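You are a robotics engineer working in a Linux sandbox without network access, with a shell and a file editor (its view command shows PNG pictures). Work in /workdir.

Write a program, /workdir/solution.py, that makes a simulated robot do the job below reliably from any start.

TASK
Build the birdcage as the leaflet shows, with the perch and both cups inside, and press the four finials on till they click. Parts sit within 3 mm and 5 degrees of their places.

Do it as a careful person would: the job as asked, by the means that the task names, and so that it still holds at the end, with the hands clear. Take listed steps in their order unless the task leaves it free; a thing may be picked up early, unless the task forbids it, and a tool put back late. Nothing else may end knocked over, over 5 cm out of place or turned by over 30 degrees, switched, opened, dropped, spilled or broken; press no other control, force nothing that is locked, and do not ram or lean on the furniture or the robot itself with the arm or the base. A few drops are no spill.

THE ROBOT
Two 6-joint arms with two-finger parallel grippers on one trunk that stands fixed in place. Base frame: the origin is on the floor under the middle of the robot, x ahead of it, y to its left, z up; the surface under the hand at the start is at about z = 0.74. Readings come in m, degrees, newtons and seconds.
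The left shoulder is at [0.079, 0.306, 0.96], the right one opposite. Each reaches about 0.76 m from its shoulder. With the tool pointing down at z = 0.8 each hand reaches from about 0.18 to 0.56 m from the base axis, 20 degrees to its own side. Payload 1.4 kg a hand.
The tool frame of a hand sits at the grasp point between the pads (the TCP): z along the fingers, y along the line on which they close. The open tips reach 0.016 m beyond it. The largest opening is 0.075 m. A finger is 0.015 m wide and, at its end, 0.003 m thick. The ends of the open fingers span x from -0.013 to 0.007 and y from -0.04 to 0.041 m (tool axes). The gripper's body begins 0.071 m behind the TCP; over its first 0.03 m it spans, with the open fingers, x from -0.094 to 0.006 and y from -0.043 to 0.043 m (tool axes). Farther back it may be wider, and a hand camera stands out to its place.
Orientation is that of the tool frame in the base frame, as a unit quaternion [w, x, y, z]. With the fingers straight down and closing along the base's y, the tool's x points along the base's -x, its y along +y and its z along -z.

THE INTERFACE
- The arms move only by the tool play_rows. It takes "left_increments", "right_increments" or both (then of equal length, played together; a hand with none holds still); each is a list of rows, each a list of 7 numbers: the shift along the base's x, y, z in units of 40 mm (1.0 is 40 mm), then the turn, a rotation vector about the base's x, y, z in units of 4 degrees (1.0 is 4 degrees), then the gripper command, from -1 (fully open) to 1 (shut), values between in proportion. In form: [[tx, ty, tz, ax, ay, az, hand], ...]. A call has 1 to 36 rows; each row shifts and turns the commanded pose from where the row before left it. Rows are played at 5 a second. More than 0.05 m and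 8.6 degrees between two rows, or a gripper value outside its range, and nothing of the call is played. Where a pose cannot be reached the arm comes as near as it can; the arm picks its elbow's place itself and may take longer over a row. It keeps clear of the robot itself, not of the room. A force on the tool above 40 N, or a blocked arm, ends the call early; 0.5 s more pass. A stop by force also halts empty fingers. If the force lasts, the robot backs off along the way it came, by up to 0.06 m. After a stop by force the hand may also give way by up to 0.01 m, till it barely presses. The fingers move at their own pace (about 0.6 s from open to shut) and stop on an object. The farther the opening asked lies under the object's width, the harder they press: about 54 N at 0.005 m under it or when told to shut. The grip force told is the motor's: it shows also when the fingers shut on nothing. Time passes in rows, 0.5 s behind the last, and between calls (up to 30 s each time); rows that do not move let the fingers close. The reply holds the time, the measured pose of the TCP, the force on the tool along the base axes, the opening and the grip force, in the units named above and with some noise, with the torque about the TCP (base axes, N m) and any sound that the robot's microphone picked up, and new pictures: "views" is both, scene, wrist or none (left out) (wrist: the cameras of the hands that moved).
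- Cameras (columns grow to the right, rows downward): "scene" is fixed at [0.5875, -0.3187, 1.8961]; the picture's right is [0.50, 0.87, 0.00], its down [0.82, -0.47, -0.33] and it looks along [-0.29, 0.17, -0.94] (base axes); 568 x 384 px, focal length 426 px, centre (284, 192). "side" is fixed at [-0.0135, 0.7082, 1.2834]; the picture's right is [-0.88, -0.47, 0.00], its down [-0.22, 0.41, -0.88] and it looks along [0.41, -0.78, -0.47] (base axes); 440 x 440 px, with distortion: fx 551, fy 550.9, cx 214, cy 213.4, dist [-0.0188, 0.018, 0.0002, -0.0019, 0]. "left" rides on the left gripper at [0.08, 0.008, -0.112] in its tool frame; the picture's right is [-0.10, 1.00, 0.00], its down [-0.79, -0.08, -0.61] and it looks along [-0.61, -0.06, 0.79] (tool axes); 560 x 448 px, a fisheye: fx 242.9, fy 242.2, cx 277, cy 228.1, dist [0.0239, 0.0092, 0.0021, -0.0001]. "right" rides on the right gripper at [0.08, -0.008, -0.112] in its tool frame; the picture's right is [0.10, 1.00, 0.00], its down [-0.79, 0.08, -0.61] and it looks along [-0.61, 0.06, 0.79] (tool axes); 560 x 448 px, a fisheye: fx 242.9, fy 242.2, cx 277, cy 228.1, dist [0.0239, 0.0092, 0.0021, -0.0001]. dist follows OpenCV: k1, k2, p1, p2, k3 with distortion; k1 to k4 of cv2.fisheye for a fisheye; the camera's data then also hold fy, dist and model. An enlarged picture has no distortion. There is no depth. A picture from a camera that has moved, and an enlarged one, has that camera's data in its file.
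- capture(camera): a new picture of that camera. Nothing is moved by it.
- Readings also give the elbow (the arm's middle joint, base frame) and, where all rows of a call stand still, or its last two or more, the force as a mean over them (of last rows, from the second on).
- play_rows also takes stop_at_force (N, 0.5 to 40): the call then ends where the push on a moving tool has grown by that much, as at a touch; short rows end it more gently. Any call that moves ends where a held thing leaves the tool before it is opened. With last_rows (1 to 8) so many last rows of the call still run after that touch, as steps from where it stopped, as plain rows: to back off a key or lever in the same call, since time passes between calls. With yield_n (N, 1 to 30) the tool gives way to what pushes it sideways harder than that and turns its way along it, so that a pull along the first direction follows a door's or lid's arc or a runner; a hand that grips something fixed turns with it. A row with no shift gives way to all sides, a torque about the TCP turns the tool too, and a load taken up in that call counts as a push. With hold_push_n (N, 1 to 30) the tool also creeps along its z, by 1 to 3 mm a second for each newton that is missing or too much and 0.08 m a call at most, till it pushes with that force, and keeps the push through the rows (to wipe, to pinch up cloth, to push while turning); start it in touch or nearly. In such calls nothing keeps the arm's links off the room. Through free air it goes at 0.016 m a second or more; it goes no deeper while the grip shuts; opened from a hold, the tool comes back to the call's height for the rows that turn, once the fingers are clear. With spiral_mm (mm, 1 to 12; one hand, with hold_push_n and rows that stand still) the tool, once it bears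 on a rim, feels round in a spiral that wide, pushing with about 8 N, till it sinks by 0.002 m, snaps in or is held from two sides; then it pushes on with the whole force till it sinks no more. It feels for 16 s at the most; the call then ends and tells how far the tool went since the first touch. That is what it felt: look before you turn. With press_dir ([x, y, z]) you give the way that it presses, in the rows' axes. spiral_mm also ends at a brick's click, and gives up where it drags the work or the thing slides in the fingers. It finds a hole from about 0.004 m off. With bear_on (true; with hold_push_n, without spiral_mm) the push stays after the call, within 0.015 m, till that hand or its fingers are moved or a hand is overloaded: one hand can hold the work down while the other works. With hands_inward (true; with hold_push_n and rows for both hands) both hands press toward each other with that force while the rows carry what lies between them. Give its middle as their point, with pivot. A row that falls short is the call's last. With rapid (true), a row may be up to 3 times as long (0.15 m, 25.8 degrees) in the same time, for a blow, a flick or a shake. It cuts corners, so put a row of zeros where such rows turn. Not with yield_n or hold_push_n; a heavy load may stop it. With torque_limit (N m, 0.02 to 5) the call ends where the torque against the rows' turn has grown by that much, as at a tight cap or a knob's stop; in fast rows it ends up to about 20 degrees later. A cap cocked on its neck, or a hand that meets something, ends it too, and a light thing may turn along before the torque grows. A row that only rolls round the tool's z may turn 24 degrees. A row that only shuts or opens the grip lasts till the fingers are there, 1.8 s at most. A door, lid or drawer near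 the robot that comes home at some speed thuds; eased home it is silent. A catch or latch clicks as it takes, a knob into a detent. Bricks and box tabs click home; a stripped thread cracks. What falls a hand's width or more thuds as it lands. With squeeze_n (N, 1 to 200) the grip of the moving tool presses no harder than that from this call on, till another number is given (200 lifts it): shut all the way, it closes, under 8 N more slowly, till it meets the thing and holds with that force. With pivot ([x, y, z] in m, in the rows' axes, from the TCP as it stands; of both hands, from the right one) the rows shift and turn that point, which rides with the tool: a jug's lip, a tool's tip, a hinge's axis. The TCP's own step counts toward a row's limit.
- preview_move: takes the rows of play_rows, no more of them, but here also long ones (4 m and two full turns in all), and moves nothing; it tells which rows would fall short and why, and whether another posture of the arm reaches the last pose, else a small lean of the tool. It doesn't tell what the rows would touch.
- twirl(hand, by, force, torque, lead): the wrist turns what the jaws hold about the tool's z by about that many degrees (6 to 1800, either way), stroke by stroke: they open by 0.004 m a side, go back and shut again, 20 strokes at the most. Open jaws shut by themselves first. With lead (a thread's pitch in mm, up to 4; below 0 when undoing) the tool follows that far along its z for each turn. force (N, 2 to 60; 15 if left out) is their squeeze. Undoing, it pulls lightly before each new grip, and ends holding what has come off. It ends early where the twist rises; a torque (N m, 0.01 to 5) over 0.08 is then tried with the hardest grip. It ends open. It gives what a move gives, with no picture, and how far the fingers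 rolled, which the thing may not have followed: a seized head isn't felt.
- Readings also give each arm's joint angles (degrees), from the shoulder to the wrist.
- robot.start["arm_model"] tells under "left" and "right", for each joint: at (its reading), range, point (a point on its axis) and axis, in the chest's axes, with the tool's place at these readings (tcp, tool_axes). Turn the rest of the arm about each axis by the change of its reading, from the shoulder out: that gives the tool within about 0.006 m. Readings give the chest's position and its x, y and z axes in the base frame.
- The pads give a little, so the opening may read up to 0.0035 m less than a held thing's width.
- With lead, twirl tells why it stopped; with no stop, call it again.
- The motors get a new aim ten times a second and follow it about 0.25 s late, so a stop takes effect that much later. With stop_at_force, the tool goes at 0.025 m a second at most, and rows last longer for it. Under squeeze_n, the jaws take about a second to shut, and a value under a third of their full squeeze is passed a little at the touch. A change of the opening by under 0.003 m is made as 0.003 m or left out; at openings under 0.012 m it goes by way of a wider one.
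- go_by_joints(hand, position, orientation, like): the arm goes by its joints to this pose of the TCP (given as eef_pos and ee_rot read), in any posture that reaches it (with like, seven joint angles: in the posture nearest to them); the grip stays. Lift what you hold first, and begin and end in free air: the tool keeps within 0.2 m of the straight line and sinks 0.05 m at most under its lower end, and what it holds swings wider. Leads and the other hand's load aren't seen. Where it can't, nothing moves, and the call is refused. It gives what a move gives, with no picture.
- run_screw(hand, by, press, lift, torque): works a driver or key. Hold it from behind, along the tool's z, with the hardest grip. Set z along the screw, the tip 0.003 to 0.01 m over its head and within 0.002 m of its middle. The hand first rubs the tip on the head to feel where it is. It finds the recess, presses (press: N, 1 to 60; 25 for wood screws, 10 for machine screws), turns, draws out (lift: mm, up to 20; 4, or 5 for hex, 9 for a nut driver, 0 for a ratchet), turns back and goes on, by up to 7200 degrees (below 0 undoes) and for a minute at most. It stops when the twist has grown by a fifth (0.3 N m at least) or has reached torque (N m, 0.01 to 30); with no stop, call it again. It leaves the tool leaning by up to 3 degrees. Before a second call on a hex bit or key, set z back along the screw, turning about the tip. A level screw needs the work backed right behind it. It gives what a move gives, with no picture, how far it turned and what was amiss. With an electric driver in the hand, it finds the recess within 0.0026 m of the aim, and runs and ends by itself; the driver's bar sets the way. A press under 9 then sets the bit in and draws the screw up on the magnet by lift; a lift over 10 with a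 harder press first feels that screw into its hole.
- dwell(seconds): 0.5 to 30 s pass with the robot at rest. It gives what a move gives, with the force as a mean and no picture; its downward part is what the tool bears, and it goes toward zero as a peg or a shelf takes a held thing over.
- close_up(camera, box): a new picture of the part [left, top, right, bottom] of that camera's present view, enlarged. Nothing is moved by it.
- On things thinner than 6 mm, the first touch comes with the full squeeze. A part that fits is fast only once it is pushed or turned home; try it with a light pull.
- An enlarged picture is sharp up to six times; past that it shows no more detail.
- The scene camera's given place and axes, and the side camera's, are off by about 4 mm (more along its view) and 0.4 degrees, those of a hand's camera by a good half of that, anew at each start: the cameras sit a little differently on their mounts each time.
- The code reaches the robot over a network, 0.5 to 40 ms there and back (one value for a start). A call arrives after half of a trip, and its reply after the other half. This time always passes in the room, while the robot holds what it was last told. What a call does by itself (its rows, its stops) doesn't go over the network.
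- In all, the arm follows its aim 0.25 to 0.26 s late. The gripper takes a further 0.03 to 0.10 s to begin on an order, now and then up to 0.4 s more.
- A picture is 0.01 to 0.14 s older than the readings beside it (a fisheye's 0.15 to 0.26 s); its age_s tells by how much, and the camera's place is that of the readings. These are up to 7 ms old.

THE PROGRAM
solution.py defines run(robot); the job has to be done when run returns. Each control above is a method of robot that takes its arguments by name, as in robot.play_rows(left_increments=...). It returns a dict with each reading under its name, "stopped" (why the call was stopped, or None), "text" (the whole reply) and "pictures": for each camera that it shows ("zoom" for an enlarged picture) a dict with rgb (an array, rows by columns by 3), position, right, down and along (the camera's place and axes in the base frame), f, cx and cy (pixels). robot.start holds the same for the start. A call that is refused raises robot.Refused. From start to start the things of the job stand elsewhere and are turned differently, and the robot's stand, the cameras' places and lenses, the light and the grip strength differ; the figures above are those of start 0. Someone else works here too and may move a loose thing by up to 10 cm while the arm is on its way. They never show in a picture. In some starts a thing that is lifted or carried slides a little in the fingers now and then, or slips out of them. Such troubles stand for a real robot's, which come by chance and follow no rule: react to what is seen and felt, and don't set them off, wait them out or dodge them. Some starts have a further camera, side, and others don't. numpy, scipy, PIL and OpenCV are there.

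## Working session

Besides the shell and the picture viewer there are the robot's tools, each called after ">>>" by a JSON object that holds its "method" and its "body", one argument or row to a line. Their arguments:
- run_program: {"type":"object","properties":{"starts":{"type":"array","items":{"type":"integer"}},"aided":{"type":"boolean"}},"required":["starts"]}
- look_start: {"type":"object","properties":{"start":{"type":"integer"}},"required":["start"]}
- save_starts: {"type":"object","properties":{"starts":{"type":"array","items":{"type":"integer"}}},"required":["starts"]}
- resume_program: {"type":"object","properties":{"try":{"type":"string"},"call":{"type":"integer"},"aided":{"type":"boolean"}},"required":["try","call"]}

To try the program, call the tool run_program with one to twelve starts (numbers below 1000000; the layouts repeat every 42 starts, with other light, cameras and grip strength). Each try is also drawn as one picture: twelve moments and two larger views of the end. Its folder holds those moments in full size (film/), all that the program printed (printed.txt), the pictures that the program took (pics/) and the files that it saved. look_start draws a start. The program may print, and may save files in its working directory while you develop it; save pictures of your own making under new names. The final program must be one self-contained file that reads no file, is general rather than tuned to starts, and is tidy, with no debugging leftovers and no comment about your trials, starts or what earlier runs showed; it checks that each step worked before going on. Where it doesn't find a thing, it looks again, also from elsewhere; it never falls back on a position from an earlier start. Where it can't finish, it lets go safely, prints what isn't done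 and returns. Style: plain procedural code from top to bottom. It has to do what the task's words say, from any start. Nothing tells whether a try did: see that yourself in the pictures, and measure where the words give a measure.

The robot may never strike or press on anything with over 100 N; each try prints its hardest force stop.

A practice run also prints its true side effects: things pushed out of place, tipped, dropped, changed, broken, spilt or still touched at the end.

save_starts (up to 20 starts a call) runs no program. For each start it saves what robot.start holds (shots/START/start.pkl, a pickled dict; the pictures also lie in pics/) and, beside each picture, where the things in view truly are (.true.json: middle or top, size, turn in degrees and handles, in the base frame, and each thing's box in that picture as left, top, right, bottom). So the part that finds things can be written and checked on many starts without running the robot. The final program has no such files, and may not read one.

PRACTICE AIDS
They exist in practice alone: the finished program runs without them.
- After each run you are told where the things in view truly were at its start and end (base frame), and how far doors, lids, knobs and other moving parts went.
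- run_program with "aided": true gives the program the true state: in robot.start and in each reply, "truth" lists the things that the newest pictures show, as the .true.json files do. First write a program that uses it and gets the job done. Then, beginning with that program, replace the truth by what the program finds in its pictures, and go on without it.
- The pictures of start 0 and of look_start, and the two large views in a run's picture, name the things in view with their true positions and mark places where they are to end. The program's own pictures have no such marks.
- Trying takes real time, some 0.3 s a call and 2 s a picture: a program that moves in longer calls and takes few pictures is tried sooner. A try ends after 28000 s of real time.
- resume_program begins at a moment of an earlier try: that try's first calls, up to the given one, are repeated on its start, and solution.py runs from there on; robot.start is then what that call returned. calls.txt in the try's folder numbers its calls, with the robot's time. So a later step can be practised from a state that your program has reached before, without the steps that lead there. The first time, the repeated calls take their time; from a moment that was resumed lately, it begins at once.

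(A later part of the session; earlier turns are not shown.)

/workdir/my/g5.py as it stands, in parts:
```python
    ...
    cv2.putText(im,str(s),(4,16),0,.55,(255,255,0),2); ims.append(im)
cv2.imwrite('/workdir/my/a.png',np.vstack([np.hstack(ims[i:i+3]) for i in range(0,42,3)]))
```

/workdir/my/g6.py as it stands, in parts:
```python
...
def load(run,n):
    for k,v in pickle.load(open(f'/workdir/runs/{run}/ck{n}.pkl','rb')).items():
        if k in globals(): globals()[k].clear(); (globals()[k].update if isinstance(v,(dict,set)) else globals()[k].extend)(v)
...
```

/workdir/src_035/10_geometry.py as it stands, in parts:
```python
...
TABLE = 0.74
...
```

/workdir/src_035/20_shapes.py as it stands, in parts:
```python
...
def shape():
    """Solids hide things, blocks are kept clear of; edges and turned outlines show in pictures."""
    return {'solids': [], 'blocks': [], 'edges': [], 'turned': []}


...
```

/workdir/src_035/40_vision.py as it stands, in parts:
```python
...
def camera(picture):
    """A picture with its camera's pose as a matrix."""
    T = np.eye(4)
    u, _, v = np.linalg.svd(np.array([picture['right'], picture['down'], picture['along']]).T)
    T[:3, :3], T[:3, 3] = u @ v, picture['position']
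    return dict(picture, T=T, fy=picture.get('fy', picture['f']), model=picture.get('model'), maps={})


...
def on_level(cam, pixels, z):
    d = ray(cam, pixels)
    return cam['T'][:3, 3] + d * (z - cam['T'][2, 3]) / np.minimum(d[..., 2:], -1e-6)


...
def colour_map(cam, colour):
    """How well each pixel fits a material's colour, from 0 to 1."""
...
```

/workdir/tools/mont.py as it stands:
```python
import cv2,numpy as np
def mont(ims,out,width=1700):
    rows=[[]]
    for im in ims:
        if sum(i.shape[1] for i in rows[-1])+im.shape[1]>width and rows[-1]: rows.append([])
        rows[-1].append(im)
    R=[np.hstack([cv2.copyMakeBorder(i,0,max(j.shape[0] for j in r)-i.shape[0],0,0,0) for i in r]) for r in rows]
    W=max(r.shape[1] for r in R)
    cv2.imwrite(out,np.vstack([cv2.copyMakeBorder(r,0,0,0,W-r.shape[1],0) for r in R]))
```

View /workdir/runs/036_start136/film.png

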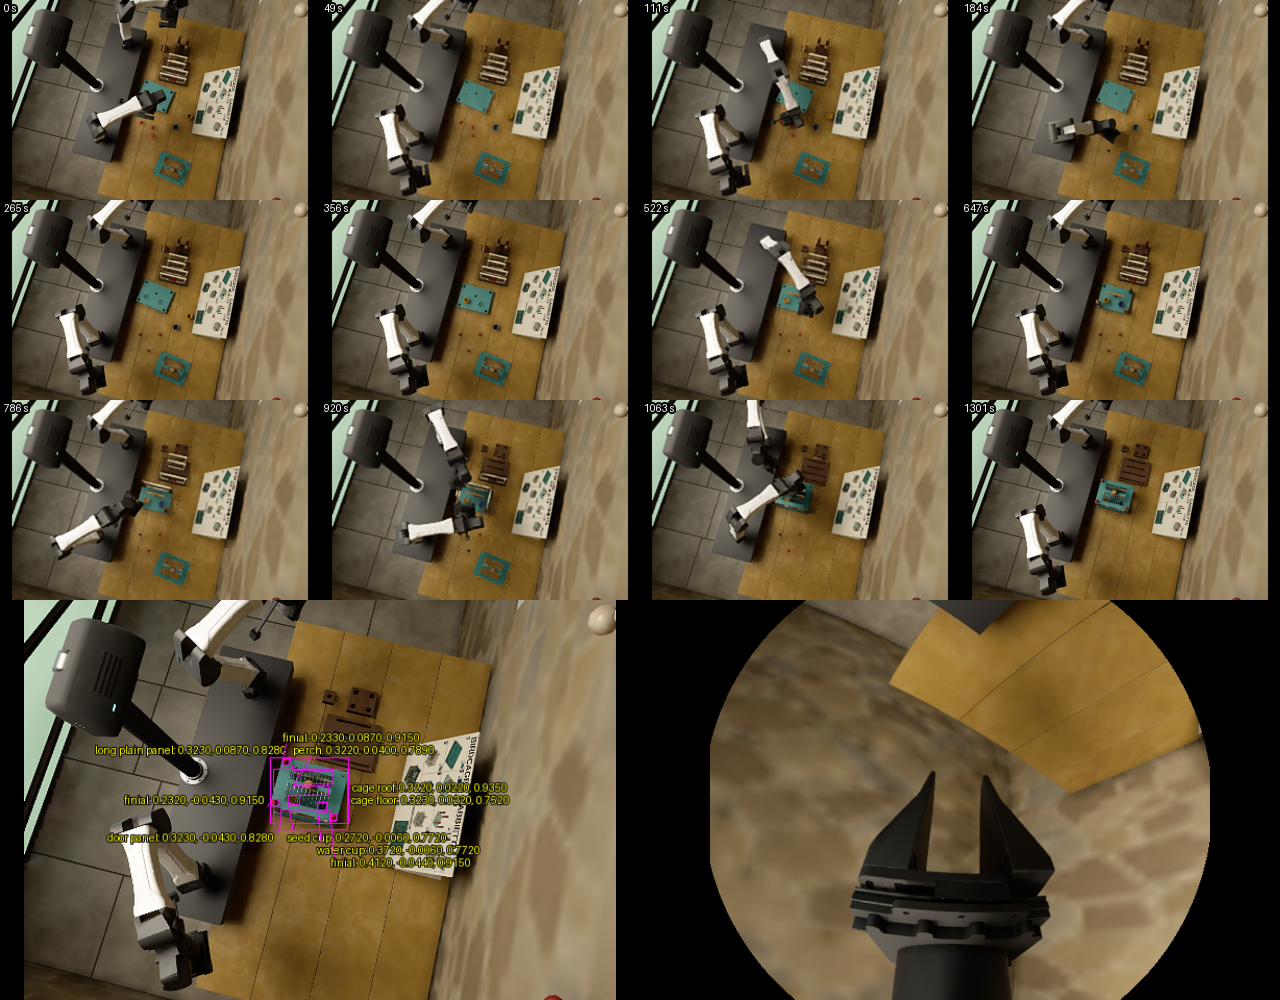

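```bash
cd /workdir; ls runs/036_start136 | head; ls runs/036_start136/film; wc -l runs/036_start136/calls.txt; tail -90 runs/036_start136/calls.txt | cut -c1-200
```

```text
calls.txt
film
film.png
pics
printed.txt
solution.py
00_0s.png
01_49s.png
02_111s.png
03_184s.png
04_265s.png
05_356s.png
06_522s.png
07_647s.png
08_786s.png
09_920s.png
10_1063s.png
11_1301s.png
893 runs/036_start136/calls.txt
804 1157.9 s play_rows
805 1159.4 s play_rows
806 1159.4 s capture
807 1169.1 s play_rows
808 1173.0 s play_rows
809 1174.1 s play_rows
810 1174.1 s capture
811 1174.2 s close_up
812 1174.7 s capture
813 1174.7 s close_up
814 1176.3 s play_rows
815 1176.4 s capture
816 1176.4 s close_up
817 1178.3 s play_rows
818 1179.2 s play_rows
819 1180.9 s play_rows
820 1182.1 s play_rows
821 1185.7 s play_rows
822 1187.0 s play_rows
823 1187.0 s capture
824 1188.8 s play_rows
825 1189.8 s play_rows
826 1190.7 s play_rows
827 1191.7 s play_rows
828 1192.6 s play_rows
829 1193.5 s play_rows
830 1194.4 s play_rows
831 1195.4 s play_rows
832 1196.3 s play_rows
833 1197.2 s play_rows
834 1197.2 s capture
835 1197.8 s capture
836 1197.8 s close_up
837 1201.1 s play_rows
838 1202.0 s play_rows
839 1203.0 s play_rows
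840 1203.9 s play_rows
841 1204.8 s play_rows
842 1205.7 s play_rows
843 1206.7 s play_rows
844 1207.6 s play_rows
845 1208.5 s play_rows
846 1209.4 s play_rows
847 1210.6 s play_rows
848 1211.5 s play_rows
849 1213.0 s play_rows
850 1213.0 s capture
851 1222.3 s play_rows
852 1225.2 s play_rows
853 1226.6 s play_rows
854 1226.6 s capture
855 1226.6 s close_up
856 1227.1 s capture
857 1227.1 s close_up
858 1229.0 s play_rows
859 1229.0 s capture
860 1229.0 s close_up
861 1230.9 s play_rows
862 1231.8 s play_rows
863 1233.5 s play_rows
864 1235.4 s play_rows
865 1238.7 s play_rows
866 1240.6 s play_rows
867 1240.6 s capture
868 1242.4 s play_rows
869 1243.3 s play_rows
870 1244.2 s play_rows
871 1245.2 s play_rows
872 1246.1 s play_rows
873 1247.0 s play_rows
874 1247.9 s play_rows
875 1248.8 s play_rows
876 1249.8 s play_rows
877 1249.8 s capture
878 1250.3 s capture
879 1250.3 s close_up
880 1253.4 s play_rows
881 1254.4 s play_rows
882 1255.3 s play_rows
883 1256.2 s play_rows
884 1257.1 s play_rows
885 1258.0 s play_rows
886 1259.0 s play_rows
887 1260.1 s play_rows
888 1261.0 s play_rows
889 1262.5 s play_rows
890 1262.6 s capture
891 1293.9 s play_rows
892 1299.8 s play_rows
893 1300.9 s play_rows
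```

```bash
cd /workdir; python3 - <<'EOF'
import cv2,numpy as np,glob
fs=sorted(glob.glob('runs/036_start136/film/*.png'))
ims=[]
for k in (1,3,4,5,7,11):
    im=cv2.imread(fs[k]); 
    h,w=im.shape[:2]; im=im[int(.15*h):int(.97*h),int(.33*w):int(.78*w)]
    im=cv2.resize(im,None,fx=540/im.shape[1],fy=540/im.shape[1],interpolation=cv2.INTER_CUBIC); im=(255*(im/255.)**.7).astype(np.uint8)
    cv2.putText(im,fs[k].split('/')[-1],(4,16),0,.55,(255,255,0),2); ims.append(im)
print(h,w)
cv2.imwrite('my/a.png',np.vstack([np.hstack(ims[:3]),np.hstack(ims[3:])]))
EOF
ls runs/036_start136/pics | grep png | head -70 | tr '\n' ' '
```

```text
400 640
000_left.png 000_right.png 000_scene.png 000_side.png 004_scene.png 005_zoom.png 006_zoom.png 008_zoom.png 009_zoom.png 011_zoom.png 012_zoom.png 013_zoom.png 014_zoom.png 015_zoom.png 016_zoom.png 020_right.png 022_right.png 025_right.png 030_left.png 033_left.png 036_left.png 039_left.png 042_left.png 043_zoom.png 044_left.png 045_zoom.png 047_left.png 048_zoom.png 058_left.png 065_left.png 066_zoom.png 070_right.png 071_zoom.png 072_right.png 073_zoom.png 076_right.png 077_zoom.png 085_right.png 093_right.png 094_zoom.png 099_right.png 100_zoom.png 101_right.png 102_zoom.png 104_right.png 105_zoom.png 111_right.png 112_zoom.png 113_right.png 114_zoom.png 116_right.png 117_zoom.png 125_scene.png 126_zoom.png 127_zoom.png 128_zoom.png 129_zoom.png 130_zoom.png 131_zoom.png 132_zoom.png 134_right.png 135_zoom.png 136_right.png 137_zoom.png 140_right.png 141_zoom.png 147_right.png 154_right.png 155_zoom.png 159_right.png 
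```

View /workdir/my/a.png

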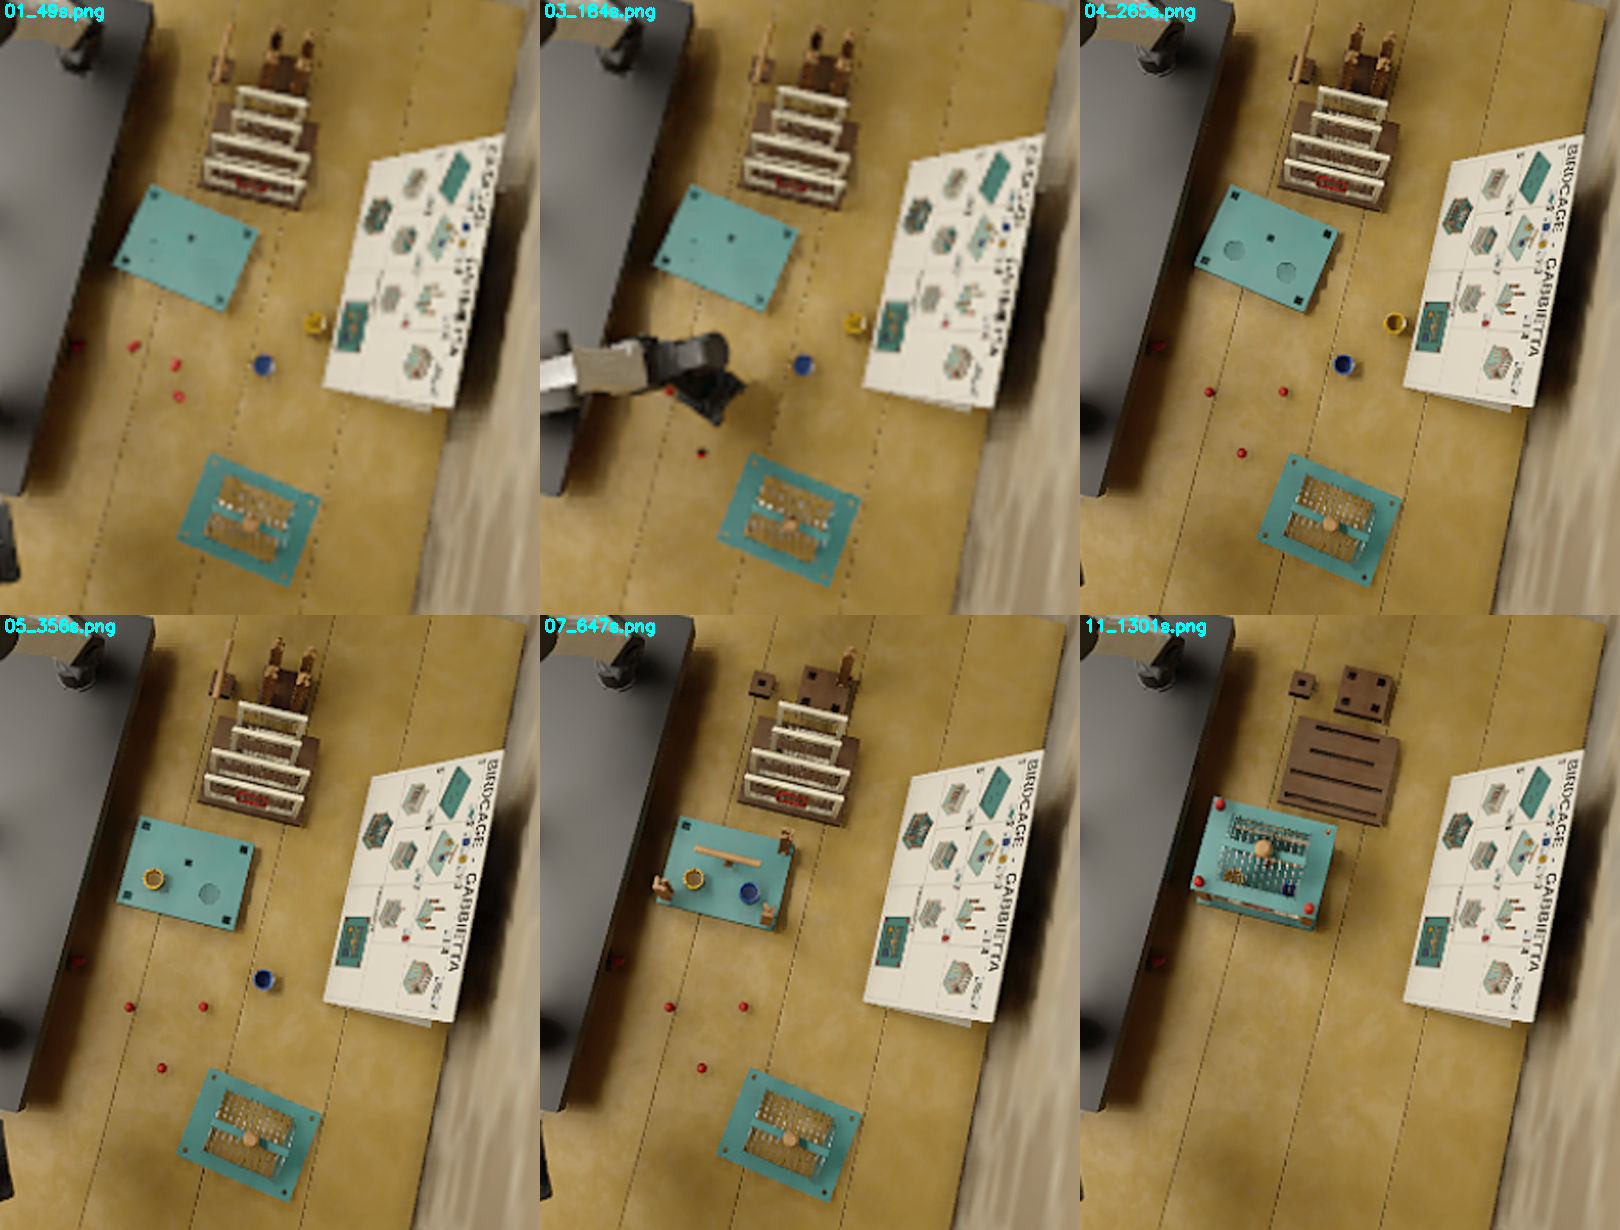

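```bash
cd /workdir; cat tools/truth.py; python3 - <<'EOF'
import json,glob,numpy as np
for s in range(46):
    P={}
    for f in glob.glob(f'shots/{s}/pics/*.true.json'):
        d=json.load(open(f)); d=d['things'] if isinstance(d,dict) else d
        for t in d:
            if 'finial' in t['name'] or 'cup' in t['name']: P[tuple(np.round(t['centre'],3))]=(t['name'],t.get('yaw'))
    nf=sum('finial' in v[0] for v in P.values())
    print(s,nf,[(v[0][:6],float(k[0]),float(k[1]),v[1]) for k,v in sorted(P.items()) if k[0]<.215])
EOF
```

```text
import json,glob,pickle
def truth(s):
    out=[]
    for f in sorted(glob.glob(f'/workdir/shots/{s}/pics/*.true.json')):
        for t in json.load(open(f))['things']:
            if not any(o['name']==t['name'] and o['centre']==t['centre'] for o in out): out.append(t)
    return out
0 3 []
1 3 []
2 3 []
3 3 []
4 3 []
5 3 []
6 3 []
7 3 []
8 3 []
9 3 []
10 3 []
11 3 [('water ', 0.191, -0.271, -179.0)]
12 3 []
13 3 [('finial', 0.207, -0.092, 96.0)]
14 3 []
15 3 []
16 3 []
17 3 []
18 3 []
19 3 []
20 3 []
21 3 []
22 3 []
23 3 [('finial', 0.185, -0.286, -176.0)]
24 3 []
25 3 []
26 3 []
27 3 []
28 3 []
29 3 []
30 3 []
31 3 [('finial', 0.21, -0.171, -180.0)]
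32 3 []
33 3 [('finial', 0.195, -0.141, -26.0)]
34 3 []
35 3 []
36 3 [('water ', 0.184, -0.099, -143.0)]
37 3 [('finial', 0.199, -0.277, 132.0)]
38 3 []
39 3 []
40 3 []
41 3 []
42 3 []
43 3 []
44 3 []
45 3 []
```

```bash
cd /workdir; cat src/30_arms.py; cat tools/mock.py
```

```text
# ---------------------------------------------------------------- the arms

SIDE = {'left': 1, 'right': -1}
LOWEST = np.array([-140, -88, 27, -88, -88, -118]) * DEG
HIGHEST = np.array([140, 118, 175, 88, 88, 118]) * DEG
LINKS = [(2, 1, (0.06, 0, 0.96)), (1, 1, (0.02, 0, 0)), (1, 1, (0, 0, 0.264)), (1, 1, (-0.06, 0, 0.245)),
         (0, -1, (0, 0, 0.074)), (2, 1, (0, 0, 0))]      # axis, its sense, place on the link before
WRIST_TO_TOOL = shift(0.044, 0, 0.1663)
STIFFNESS = np.array([400, 400, 400, 40, 25, 25])       # of the joints, N m per radian
WIDEST = 0.075
FINGERTIP = np.array([0.002, 0, 0.015])                 # in the tool's frame


def frames(hand, q):
    """The frames of the six joints and of the tool, for one posture or many."""
    q = np.asarray(q)
    T, result = shift(0, 0.3 * SIDE[hand], 0), []
    for k, (axis, sense, offset) in enumerate(LINKS):
        step = np.tile(shift(offset), q.shape[:-1] + (1, 1))
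        i, j = (axis + 1) % 3, (axis + 2) % 3
        step[..., i, i] = step[..., j, j] = np.cos(q[..., k])
        step[..., j, i] = sense * np.sin(q[..., k])
        step[..., i, j] = -step[..., j, i]
        T = T @ step
        result.append(T)
    return result + [T @ WRIST_TO_TOOL]


def joints(hand, T):
    """The posture for a tool pose; out of reach, its elbow angle is negative."""
    x, z = T[..., :3, 0], T[..., :3, 2]
    wrist = (T @ inv(WRIST_TO_TOOL))[..., :3, 3] - [0.06, 0.3 * SIDE[hand], 0.96]
    azimuth = np.arctan2(wrist[..., 1], wrist[..., 0])
    c, s = np.cos(azimuth), np.sin(azimuth)
    pitch = np.arctan2(z[..., 0] * c + z[..., 1] * s, z[..., 2]) % (2 * np.pi)
    yaw = np.arcsin(np.clip(z[..., 1] * c - z[..., 0] * s, -1, 1))
    ahead = np.stack([np.cos(pitch) * c, np.cos(pitch) * s, -np.sin(pitch)], -1)
    roll = np.arctan2((ahead * np.cross(x, z)).sum(-1), (ahead * x).sum(-1))
    out = np.hypot(wrist[..., 0], wrist[..., 1]) - 0.02 - 0.074 * np.sin(pitch)
    up = wrist[..., 2] - 0.074 * np.cos(pitch)
    upper, fore = 0.264, np.hypot(0.06, 0.245)
    cosine = (out ** 2 + up ** 2 - upper ** 2 - fore ** 2) / (2 * upper * fore)
    bent = np.arccos(np.clip(cosine, -1, 1))
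    shoulder = np.arctan2(out, up) - np.arctan2(fore * np.sin(bent), upper + fore * np.cos(bent))
    elbow = np.where(cosine > 1, -cosine, bent + np.arctan2(0.06, 0.245))
    return np.stack([azimuth, shoulder, elbow, pitch - shoulder - elbow, yaw, roll], -1)


def leeway(q):
    """How far a posture is from the joints' limits."""
    return np.minimum(q - LOWEST, HIGHEST - q).min(-1)


def pointing(yaw, tilt=0.0):
    """The tool pointing down, with its camera looking toward yaw and its fingers tilted that way."""
    return turn(yaw * Z) @ turn(-tilt * Y) @ np.diag([-1.0, 1, -1, 1])


def hand_balls(hand, opening):
    """Balls (x, y, z, radius) that fill the fingers but for their very tips, the body and the camera."""
    rows = [(6, 2, -10, 4, 3), (0, 2.7, -15, 4, 3), (-9, 3.5, -20, 3, 3), (-19, 5, -25, 1, 3),
            (-32, 8, -36, -2, 3), (-46, 11, -62, -5, 4), (-62, 13, -80, -7, 4)]
    balls = [(x, side * (opening / MM / 2 + r), z, r) for z, r, back, front, count in rows
             for x in np.linspace(back, front, count) for side in (1, -1)]
    balls += [(x, y, -85, 17) for x in (-78, -44, -10) for y in (-28, 0, 28)]
    balls += [(-44, 0, -110, 38), (-44, 0, -140, 42), (-44, 0, -170, 50)]
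    balls += [(78, 8 * SIDE[hand], -118, 23), (50, 0, -128, 14), (20, 0, -128, 14)]
    return np.array(balls) * MM


def arm_balls(hand, q):
    """Balls along the upper arm, the forearm and the wrist with its motor, for many postures."""
    links = frames(hand, q)
    f = [T[..., :3, 3] for T in links]
    middles = [f[a] + s * (f[a + 1] - f[a]) for a in (1, 2) for s in (0.25, 0.5, 0.75, 1)] + [(f[3] + f[4]) / 2]
    middles += [f[4] - out * links[3][..., :3, 0] for out in (0.05, 0.082)]
    radii = np.broadcast_to([[0.05]] * 9 + [[0.042]] * 2, np.shape(q)[:-1] + (11, 1))
    return np.concatenate([np.stack(middles, -2), radii], -1)


def part_balls(part):
    """Balls on a grid that fill a part's blocks."""
    balls = []
    for low, high in part['blocks']:
        r = min((high - low).min() / 2, 0.01)
        lines = [np.linspace(a + r, b - r, int(np.ceil((b - a - 2 * r) / 0.022 - 1e-6)) + 1) for a, b in zip(low, high)]
        balls += [(*middle, r) for middle in itertools.product(*lines)]
    return np.array(balls)


def carried(T, balls):
    """Balls moved by one pose or by many."""
    middles = balls[..., :3] @ np.swapaxes(T[..., :3, :3], -1, -2) + T[..., None, :3, 3]
    return np.concatenate([middles, np.broadcast_to(balls[..., 3:], middles.shape[:-1] + (1,))], -1)


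def gap(balls, bodies):
    """The least distance from each set of balls to the bodies, up to 0.05 m."""
    flat = balls.reshape(-1, 4)
    result = np.full(len(flat), 0.05)
    for part, T in bodies:
        local = (flat[:, :3] - T[:3, 3]) @ T[:3, :3]
        for low, high in part['blocks']:
            out = np.maximum(low - local, local - high)
            far = out.max(1)
            near = np.nonzero(far - flat[:, 3] < result)[0]
            distance = norm(np.maximum(out[near], 0)) + np.minimum(far[near], 0) - flat[near, 3]
            result[near] = np.minimum(result[near], distance)
    return result.reshape(balls.shape[:-1]).min(-1)


def bulk(*blocks):
    part = shape()
    for low, high in blocks:
        box(part, low, high)
    return finish(part, *blocks)


TABLE_TOP = (bulk(((-500, -2000, 0), (2000, 2000, TABLE / MM))), np.eye(4))
TRUNK = (bulk(((-150, -440, 807), (169, 440, 877)), ((-60, -45, 880), (50, 45, 1400))), np.eye(4))
SHOULDERS = (bulk(*[((-10, y - 65, 880), (130, y + 65, 1010)) for y in (-300, 300)]), np.eye(4))
PLATFORM = (bulk(((-150, -430, 810), (168, 430, 875))), np.eye(4))
ARM_BULK = {1: bulk(((-45, -50, -40), (45, 50, 300))), 2: bulk(((-100, -50, -40), (40, 50, 285))),
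            3: bulk(((-108, -35, 40), (40, 35, 108))),
            6: bulk(((-94, -50, -215), (6, 50, -50)), ((0, -25, -140), (95, 25, -100)),
                    ((-40, -25, -50), (6, 25, 14)))}      # by the index of the frame that carries it


"""Kinematic stand-in for the robot: runs solution.py's logic with perfect vision. usage: mock.py [-v] starts..."""
import sys,os,pickle,time,json
sys.path.insert(0,'/workdir/tools')
from truth import truth
verbose='-v' in sys.argv
os.makedirs('/tmp/mock%d'%os.getpid(),exist_ok=True); os.chdir('/tmp/mock%d'%os.getpid())
exec(compile(open('/tmp/sol_mock.py' if os.environ.get('OMP_NUM_THREADS') else '/workdir/solution.py').read(),'solution.py','exec'))
WID={'floor':.063,'roof':.026,'perch':.013,'post':.02,'finial':.018,'seed cup':.036,'water cup':.036}
class Mock:
    class Refused(Exception): pass
    def __init__(s,n):
        s.start=pickle.load(open(f'/workdir/shots/{n}/start.pkl','rb')); s.T={h:reading(s.start,h) for h in SIDE}; s.o={h:.075 for h in SIDE}; s.clock=0; s.pics=0; s.held={h:None for h in SIDE}
        s.m={h:inv(s.T[h])@camera(s.start['pictures'][h])['T'] for h in SIDE}
    def rep(s):
        r={'stopped':None,'text':'','clock':s.clock,'pictures':{}}
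        for h,T in s.T.items(): r.update({h+'_eef_pos':T[:3,3],h+'_ee_rot':np.roll(Rotation.from_matrix(T[:3,:3]).as_quat(),1),h+'_opening':s.o[h],h+'_force':[0,0,0],h+'_torque':[0,0,0],h+'_gripper_force':0})
        return r
    def play_rows(s,**k):
        for h in SIDE:
            R=k.get(h+'_increments')
            if R is None: continue
            assert 0<len(R)<=36; s.clock+=.2*len(R)+.5
            for r in np.array(R):
                assert norm(r[:3])*.04<=.05 and norm(r[3:6])*4<=8.6 and abs(r[6])<=1,r
                s.T[h]=shift(r[:3]*.04)@about(s.T[h][:3,3],r[3:6]*4*DEG)@s.T[h]
                assert leeway(joints(h,s.T[h]))>-1e-3,('limit',h,joints(h,s.T[h])/DEG)
                o=(1-r[6])/2*.075
                if s.held[h] and o>s.held[h]: s.held[h]=None
                if o<.001 and not s.held[h]:
                    c=[(gap(np.r_[apply(s.T[h],[0,0,.006]),0][None,None],bodies_of([n]))[0],n) for n in THINGS if n not in('rack','leaflet')]
                    d,n=min(c)
                    if d<.004: s.held[h]=WID.get(kind_of(n),.008)
                s.o[h]=s.held[h] or o
        r=s.rep()
        if any(ARMS[h]['load'] and 'finial' in ARMS[h]['load'][0] for h in SIDE) and s.T[h][2,3]>.89: r['text']='snap'
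        return r
    def pic(s,c):
        s.pics+=1; p=dict(s.start['pictures'][c])
        if c in SIDE: T=s.T[c]@s.m[c]; p.update(position=T[:3,3],right=T[:3,0],down=T[:3,1],along=T[:3,2])
        return p
    def capture(s,camera): return {'pictures':{camera:s.pic(camera)}}
    def close_up(s,camera,box): return {'pictures':{'zoom':s.pic(camera)}}
    def dwell(s,seconds): s.clock+=seconds; return s.rep()
def fit(cams,bodies,twists,others=(),wide=True):
    return {'move':np.eye(4),'share':.9,'count':100,'twist':np.zeros(6),'unsure':twists*.2}
def lay(n):
    t=truth(n); W={}; g=lambda nm:[place(*x['centre'][:2],TABLE,x['yaw']*DEG) for x in t if x['name']==nm]
    W['floor']=g('cage floor')[0]; W['roof']=g('cage roof')[0]; W['rack']=g('door panel')[0]; W['leaflet']=W['rack']@place(.19,-.14,0)
    for c in('seed cup','water cup'):
        if g(c): W[c]=g(c)[0]
    F=[T@lying('finial') for T in g('finial')]
    for nm,T in zip(FINIALS,F): W[nm]=T
    r=np.random.default_rng(n)
    for nm in FINIALS+['seed cup','water cup']:
        while nm not in W:
            T=place(r.uniform(.22,.6),r.uniform(-.4,.1),TABLE,r.uniform(0,7))
            if gap(np.r_[T[:3,3]+.01*Z,0][None,None],[(shape_of(k),v) for k,v in W.items()])[0]>.04: W[nm]=T@lying('finial') if 'fin' in nm else T
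    return W
def spot(robot,source,cam,names):
    for nm in names:
        if nm not in THINGS and nm in WORLD: enter(nm,WORLD[nm])
def examine(robot,source,cam,guess,variants,favour=0): return .9,0,guess
def see_rest(robot,hand,name,T):
    g=place(*apply(T,grip_of(name)['point'])[:2],TABLE,yaw_of(T))
    return g if T[2,2]>.7 else T
LAST=[0]
_log('pull_floor',lambda r,p:WORLD.__setitem__('floor',shift(p['way']*.85)@THINGS['floor']))
_log('let_go',lambda r,h,T:LAST.__setitem__(0,T))
def checkpoint(label=''): pass
_pd=press_down
def press_down(robot,hand,depth,force):   # fake contact
    fr=sys._getframe(1); L=fr.f_locals
    if fr.f_code.co_name=='touch_rim': depth=height_over(hand,L['pose'],L['point'])
    if fr.f_code.co_name=='set_down': depth=load_pose(hand)[2,3]-L['goal'][2,3]
    if fr.f_code.co_name=='slide_home': depth=height_over(hand,L['seat'])
    _pd(robot,hand,depth,force)
LOW=[]
_log('take',lambda r,p:LOW.append('%s:%.1f'%(p['name'],p['score'])) if p['score']<(2.6 if 'fin' not in p['name'] else 1) else 0)
NT=[0]
_log('take',lambda r,p:NT.__setitem__(0,NT[0]+1))
_log('work_place',None,lambda T:LOW.append(_short(T)))
_say=say
def say(*a):
    if verbose: print(*a)
for n in [int(a) for a in sys.argv[1:] if a[0]!='-']:
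    WORLD=lay(n); m=Mock(n); DEV['calls']=0; print('start',n,end=': '); LOW.clear(); run(m); print('takes',NT[0],*LOW); sys.stdout.flush()
```

```bash
cd /workdir; cat > my/h1.py <<'EOF'
exec(open('/workdir/tools/dev.py').read())
def pic(f):
    d=json.load(open(f[:-4]+'.json')); d['rgb']=cv2.imread(f)[...,::-1].copy(); return camera({k:(np.array(v) if isinstance(v,list) else v) for k,v in d.items()})
def reds(cam):
    m=(colour_map(cam,'red')>.5).astype(np.uint8); n,l,st,c=cv2.connectedComponentsWithStats(m)
    return [(on_level(cam,c[k],TABLE+.009)[:2].round(3),st[k,4]) for k in range(1,n) if st[k,4]>4]
if __name__=='__main__':
    for k in ['004_scene']+['%03d_zoom'%i for i in (12,13,14,15,16,126,127,128,129,130,131,132)]:
        c=pic(f'/workdir/runs/036_start136/pics/{k}.png'); print(k,[r for r in reds(c) if .1<r[0][0]<.6 and abs(r[0][1])<.5 and (r[1]>100 or 'scene' in k)])
    for s in range(46):
        st=pickle.load(open(f'/workdir/shots/{s}/start.pkl','rb')); out=[]
        for name,p in st['pictures'].items():
            if name=='side': continue
            out+=[(name,*map(float,r[0]),int(r[1])) for r in reds(camera(p)) if .1<r[0][0]<.215 and abs(r[0][1])<.5]
        print(s,out)
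EOF
python3 my/h1.py | cut -c1-200; python3 - <<'EOF'
import cv2,numpy as np
ims=[cv2.imread('/workdir/runs/036_start136/pics/%03d_zoom.png'%i) for i in (12,13,14,15,16,129,130,131,132)]
ims=[(255*(i/255.)**.6).astype(np.uint8) for i in ims]
cv2.imwrite('/workdir/my/a.png',np.vstack([np.hstack(ims[k:k+3]) for k in (0,3,6)]))
EOF
```

```text
004_scene [(array([0.399, 0.376]), np.int32(6)), (array([0.404, 0.181]), np.int32(89)), (array([ 0.176, -0.18 ]), np.int32(56)), (array([ 0.272, -0.158]), np.int32(24)), (array([ 0.352, -0.17 ]), np.i
012_zoom [(array([ 0.176, -0.179]), np.int32(1923)), (array([ 0.272, -0.157]), np.int32(1890)), (array([ 0.352, -0.17 ]), np.int32(1852)), (array([ 0.367, -0.217]), np.int32(639))]
013_zoom [(array([ 0.272, -0.157]), np.int32(1882)), (array([ 0.352, -0.17 ]), np.int32(1840)), (array([ 0.371, -0.222]), np.int32(1850))]
014_zoom [(array([ 0.272, -0.16 ]), np.int32(1418)), (array([ 0.352, -0.17 ]), np.int32(1869)), (array([ 0.371, -0.222]), np.int32(1842))]
015_zoom [(array([ 0.176, -0.179]), np.int32(1931)), (array([ 0.272, -0.157]), np.int32(1885))]
016_zoom [(array([ 0.564, -0.039]), np.int32(696))]
126_zoom [(array([ 0.366, -0.323]), np.int32(487))]
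127_zoom [(array([ 0.563, -0.04 ]), np.int32(642))]
128_zoom [(array([ 0.564, -0.039]), np.int32(675))]
129_zoom [(array([ 0.176, -0.185]), np.int32(786)), (array([ 0.285, -0.236]), np.int32(1195)), (array([ 0.371, -0.224]), np.int32(1843))]
130_zoom [(array([ 0.375, -0.229]), np.int32(636)), (array([ 0.366, -0.323]), np.int32(1193))]
131_zoom [(array([ 0.176, -0.179]), np.int32(1936)), (array([ 0.284, -0.235]), np.int32(1026))]
132_zoom [(array([ 0.285, -0.236]), np.int32(1145)), (array([ 0.372, -0.224]), np.int32(1847))]
0 [('scene', 0.165, 0.316, 9), ('scene', 0.155, 0.223, 7), ('scene', 0.163, 0.192, 19), ('scene', 0.155, 0.078, 6), ('right', 0.181, 0.215, 6), ('right', 0.191, 0.202, 13), ('right', 0.19, 0.301, 13),
1 [('right', 0.164, -0.222, 9), ('right', 0.198, 0.187, 5), ('left', 0.177, 0.397, 5), ('left', 0.186, 0.383, 6), ('left', 0.202, 0.371, 82), ('left', 0.202, 0.327, 109), ('left', 0.192, 0.355, 6), ('
2 []
3 [('scene', 0.118, 0.325, 10), ('scene', 0.118, 0.284, 10), ('scene', 0.115, 0.115, 6), ('scene', 0.126, 0.189, 13), ('scene', 0.122, 0.006, 12), ('right', 0.155, -0.248, 5), ('right', 0.147, -0.224,
4 [('left', 0.144, 0.449, 5), ('left', 0.142, 0.306, 5), ('left', 0.149, 0.311, 5), ('left', 0.169, 0.337, 6), ('left', 0.175, 0.342, 6), ('left', 0.182, 0.353, 5), ('left', 0.166, 0.265, 8), ('left',
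5 [('left', 0.18, 0.256, 7), ('left', 0.174, 0.186, 5), ('left', 0.183, 0.199, 10), ('left', 0.173, 0.013, 5)]
6 []
7 [('right', 0.171, -0.4, 12), ('right', 0.183, -0.384, 9), ('right', 0.213, -0.278, 246), ('right', 0.165, 0.135, 8), ('right', 0.166, 0.158, 8)]
8 [('left', 0.19, 0.17, 6), ('left', 0.19, 0.129, 6)]
9 [('right', 0.212, -0.1, 207), ('right', 0.148, 0.112, 5), ('right', 0.161, 0.191, 39)]
10 [('scene', 0.183, -0.169, 21), ('right', 0.183, -0.159, 363)]
11 [('right', 0.195, -0.296, 13), ('left', 0.165, 0.308, 23), ('left', 0.162, 0.294, 5), ('left', 0.172, 0.327, 8), ('left', 0.162, 0.276, 24), ('left', 0.168, 0.298, 8), ('left', 0.172, 0.312, 6), ('
12 []
13 [('scene', 0.206, -0.097, 82), ('scene', 0.187, 0.303, 5), ('right', 0.177, -0.118, 5), ('right', 0.204, -0.102, 228), ('left', 0.149, 0.025, 5), ('left', 0.164, 0.234, 6), ('left', 0.157, 0.009, 5
14 [('scene', 0.179, 0.012, 7), ('scene', 0.179, -0.108, 5), ('right', 0.173, -0.363, 6), ('right', 0.176, -0.311, 10), ('right', 0.176, -0.302, 13), ('right', 0.177, -0.403, 7), ('right', 0.175, -0.1
15 []
16 [('scene', 0.167, 0.271, 5), ('scene', 0.169, 0.282, 6), ('scene', 0.179, 0.331, 5), ('right', 0.185, -0.388, 9), ('right', 0.19, -0.007, 7)]
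17 []
18 []
19 []
20 []
21 [('scene', 0.197, 0.06, 39), ('right', 0.194, -0.082, 172), ('right', 0.184, -0.062, 10), ('right', 0.186, -0.052, 6), ('right', 0.186, -0.044, 7), ('right', 0.198, -0.05, 133), ('right', 0.189, -0
22 [('right', 0.158, -0.271, 6), ('right', 0.161, -0.279, 9), ('right', 0.165, -0.111, 10), ('right', 0.169, -0.105, 10), ('right', 0.169, -0.095, 11), ('right', 0.168, -0.071, 5), ('right', 0.159, -0
23 [('scene', 0.203, -0.235, 34), ('scene', 0.193, -0.286, 15), ('right', 0.19, -0.295, 325), ('right', 0.208, -0.244, 295), ('right', 0.166, 0.184, 9), ('right', 0.187, 0.216, 19), ('right', 0.187, 0
24 []
25 []
26 [('left', 0.144, 0.333, 14)]
27 []
28 []
29 [('scene', 0.202, -0.104, 64), ('right', 0.192, -0.102, 309), ('right', 0.213, -0.186, 258), ('left', 0.189, -0.039, 70), ('left', 0.204, -0.113, 33)]
30 []
31 [('scene', 0.204, -0.171, 74), ('scene', 0.178, -0.171, 6)]
32 [('right', 0.17, -0.132, 6), ('right', 0.178, 0.029, 5), ('left', 0.162, 0.318, 5), ('left', 0.16, 0.177, 5)]
33 [('scene', 0.174, -0.387, 6), ('scene', 0.186, -0.144, 69), ('scene', 0.185, 0.076, 5), ('scene', 0.15, 0.153, 7), ('right', 0.178, -0.362, 8), ('right', 0.179, -0.225, 15), ('right', 0.174, -0.19,
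34 []
35 []
36 [('scene', 0.196, 0.236, 5), ('scene', 0.184, 0.278, 6), ('right', 0.172, -0.224, 10), ('right', 0.16, -0.393, 8), ('right', 0.165, -0.402, 8), ('right', 0.171, -0.395, 7), ('right', 0.185, -0.248,
37 [('scene', 0.177, 0.395, 5), ('scene', 0.204, -0.276, 68), ('right', 0.158, -0.332, 5), ('right', 0.159, -0.232, 20), ('right', 0.186, -0.274, 283), ('right', 0.172, -0.242, 6), ('right', 0.172, -0
38 [('right', 0.178, -0.212, 18), ('right', 0.181, -0.202, 21), ('right', 0.18, -0.193, 16), ('right', 0.179, -0.18, 22), ('right', 0.179, -0.166, 22), ('right', 0.178, -0.123, 82), ('right', 0.173, -
39 []
40 []
41 [('right', 0.183, -0.381, 5), ('right', 0.189, -0.377, 5), ('right', 0.19, -0.366, 6), ('right', 0.193, -0.258, 5), ('right', 0.192, 0.226, 5), ('left', 0.159, 0.337, 6), ('left', 0.164, 0.332, 18)
42 [('right', 0.153, -0.334, 6), ('right', 0.154, -0.269, 18), ('right', 0.154, -0.249, 6), ('right', 0.159, -0.343, 5), ('right', 0.15, -0.196, 5), ('right', 0.149, -0.103, 11), ('right', 0.156, -0.1
43 []
44 []
45 []
```

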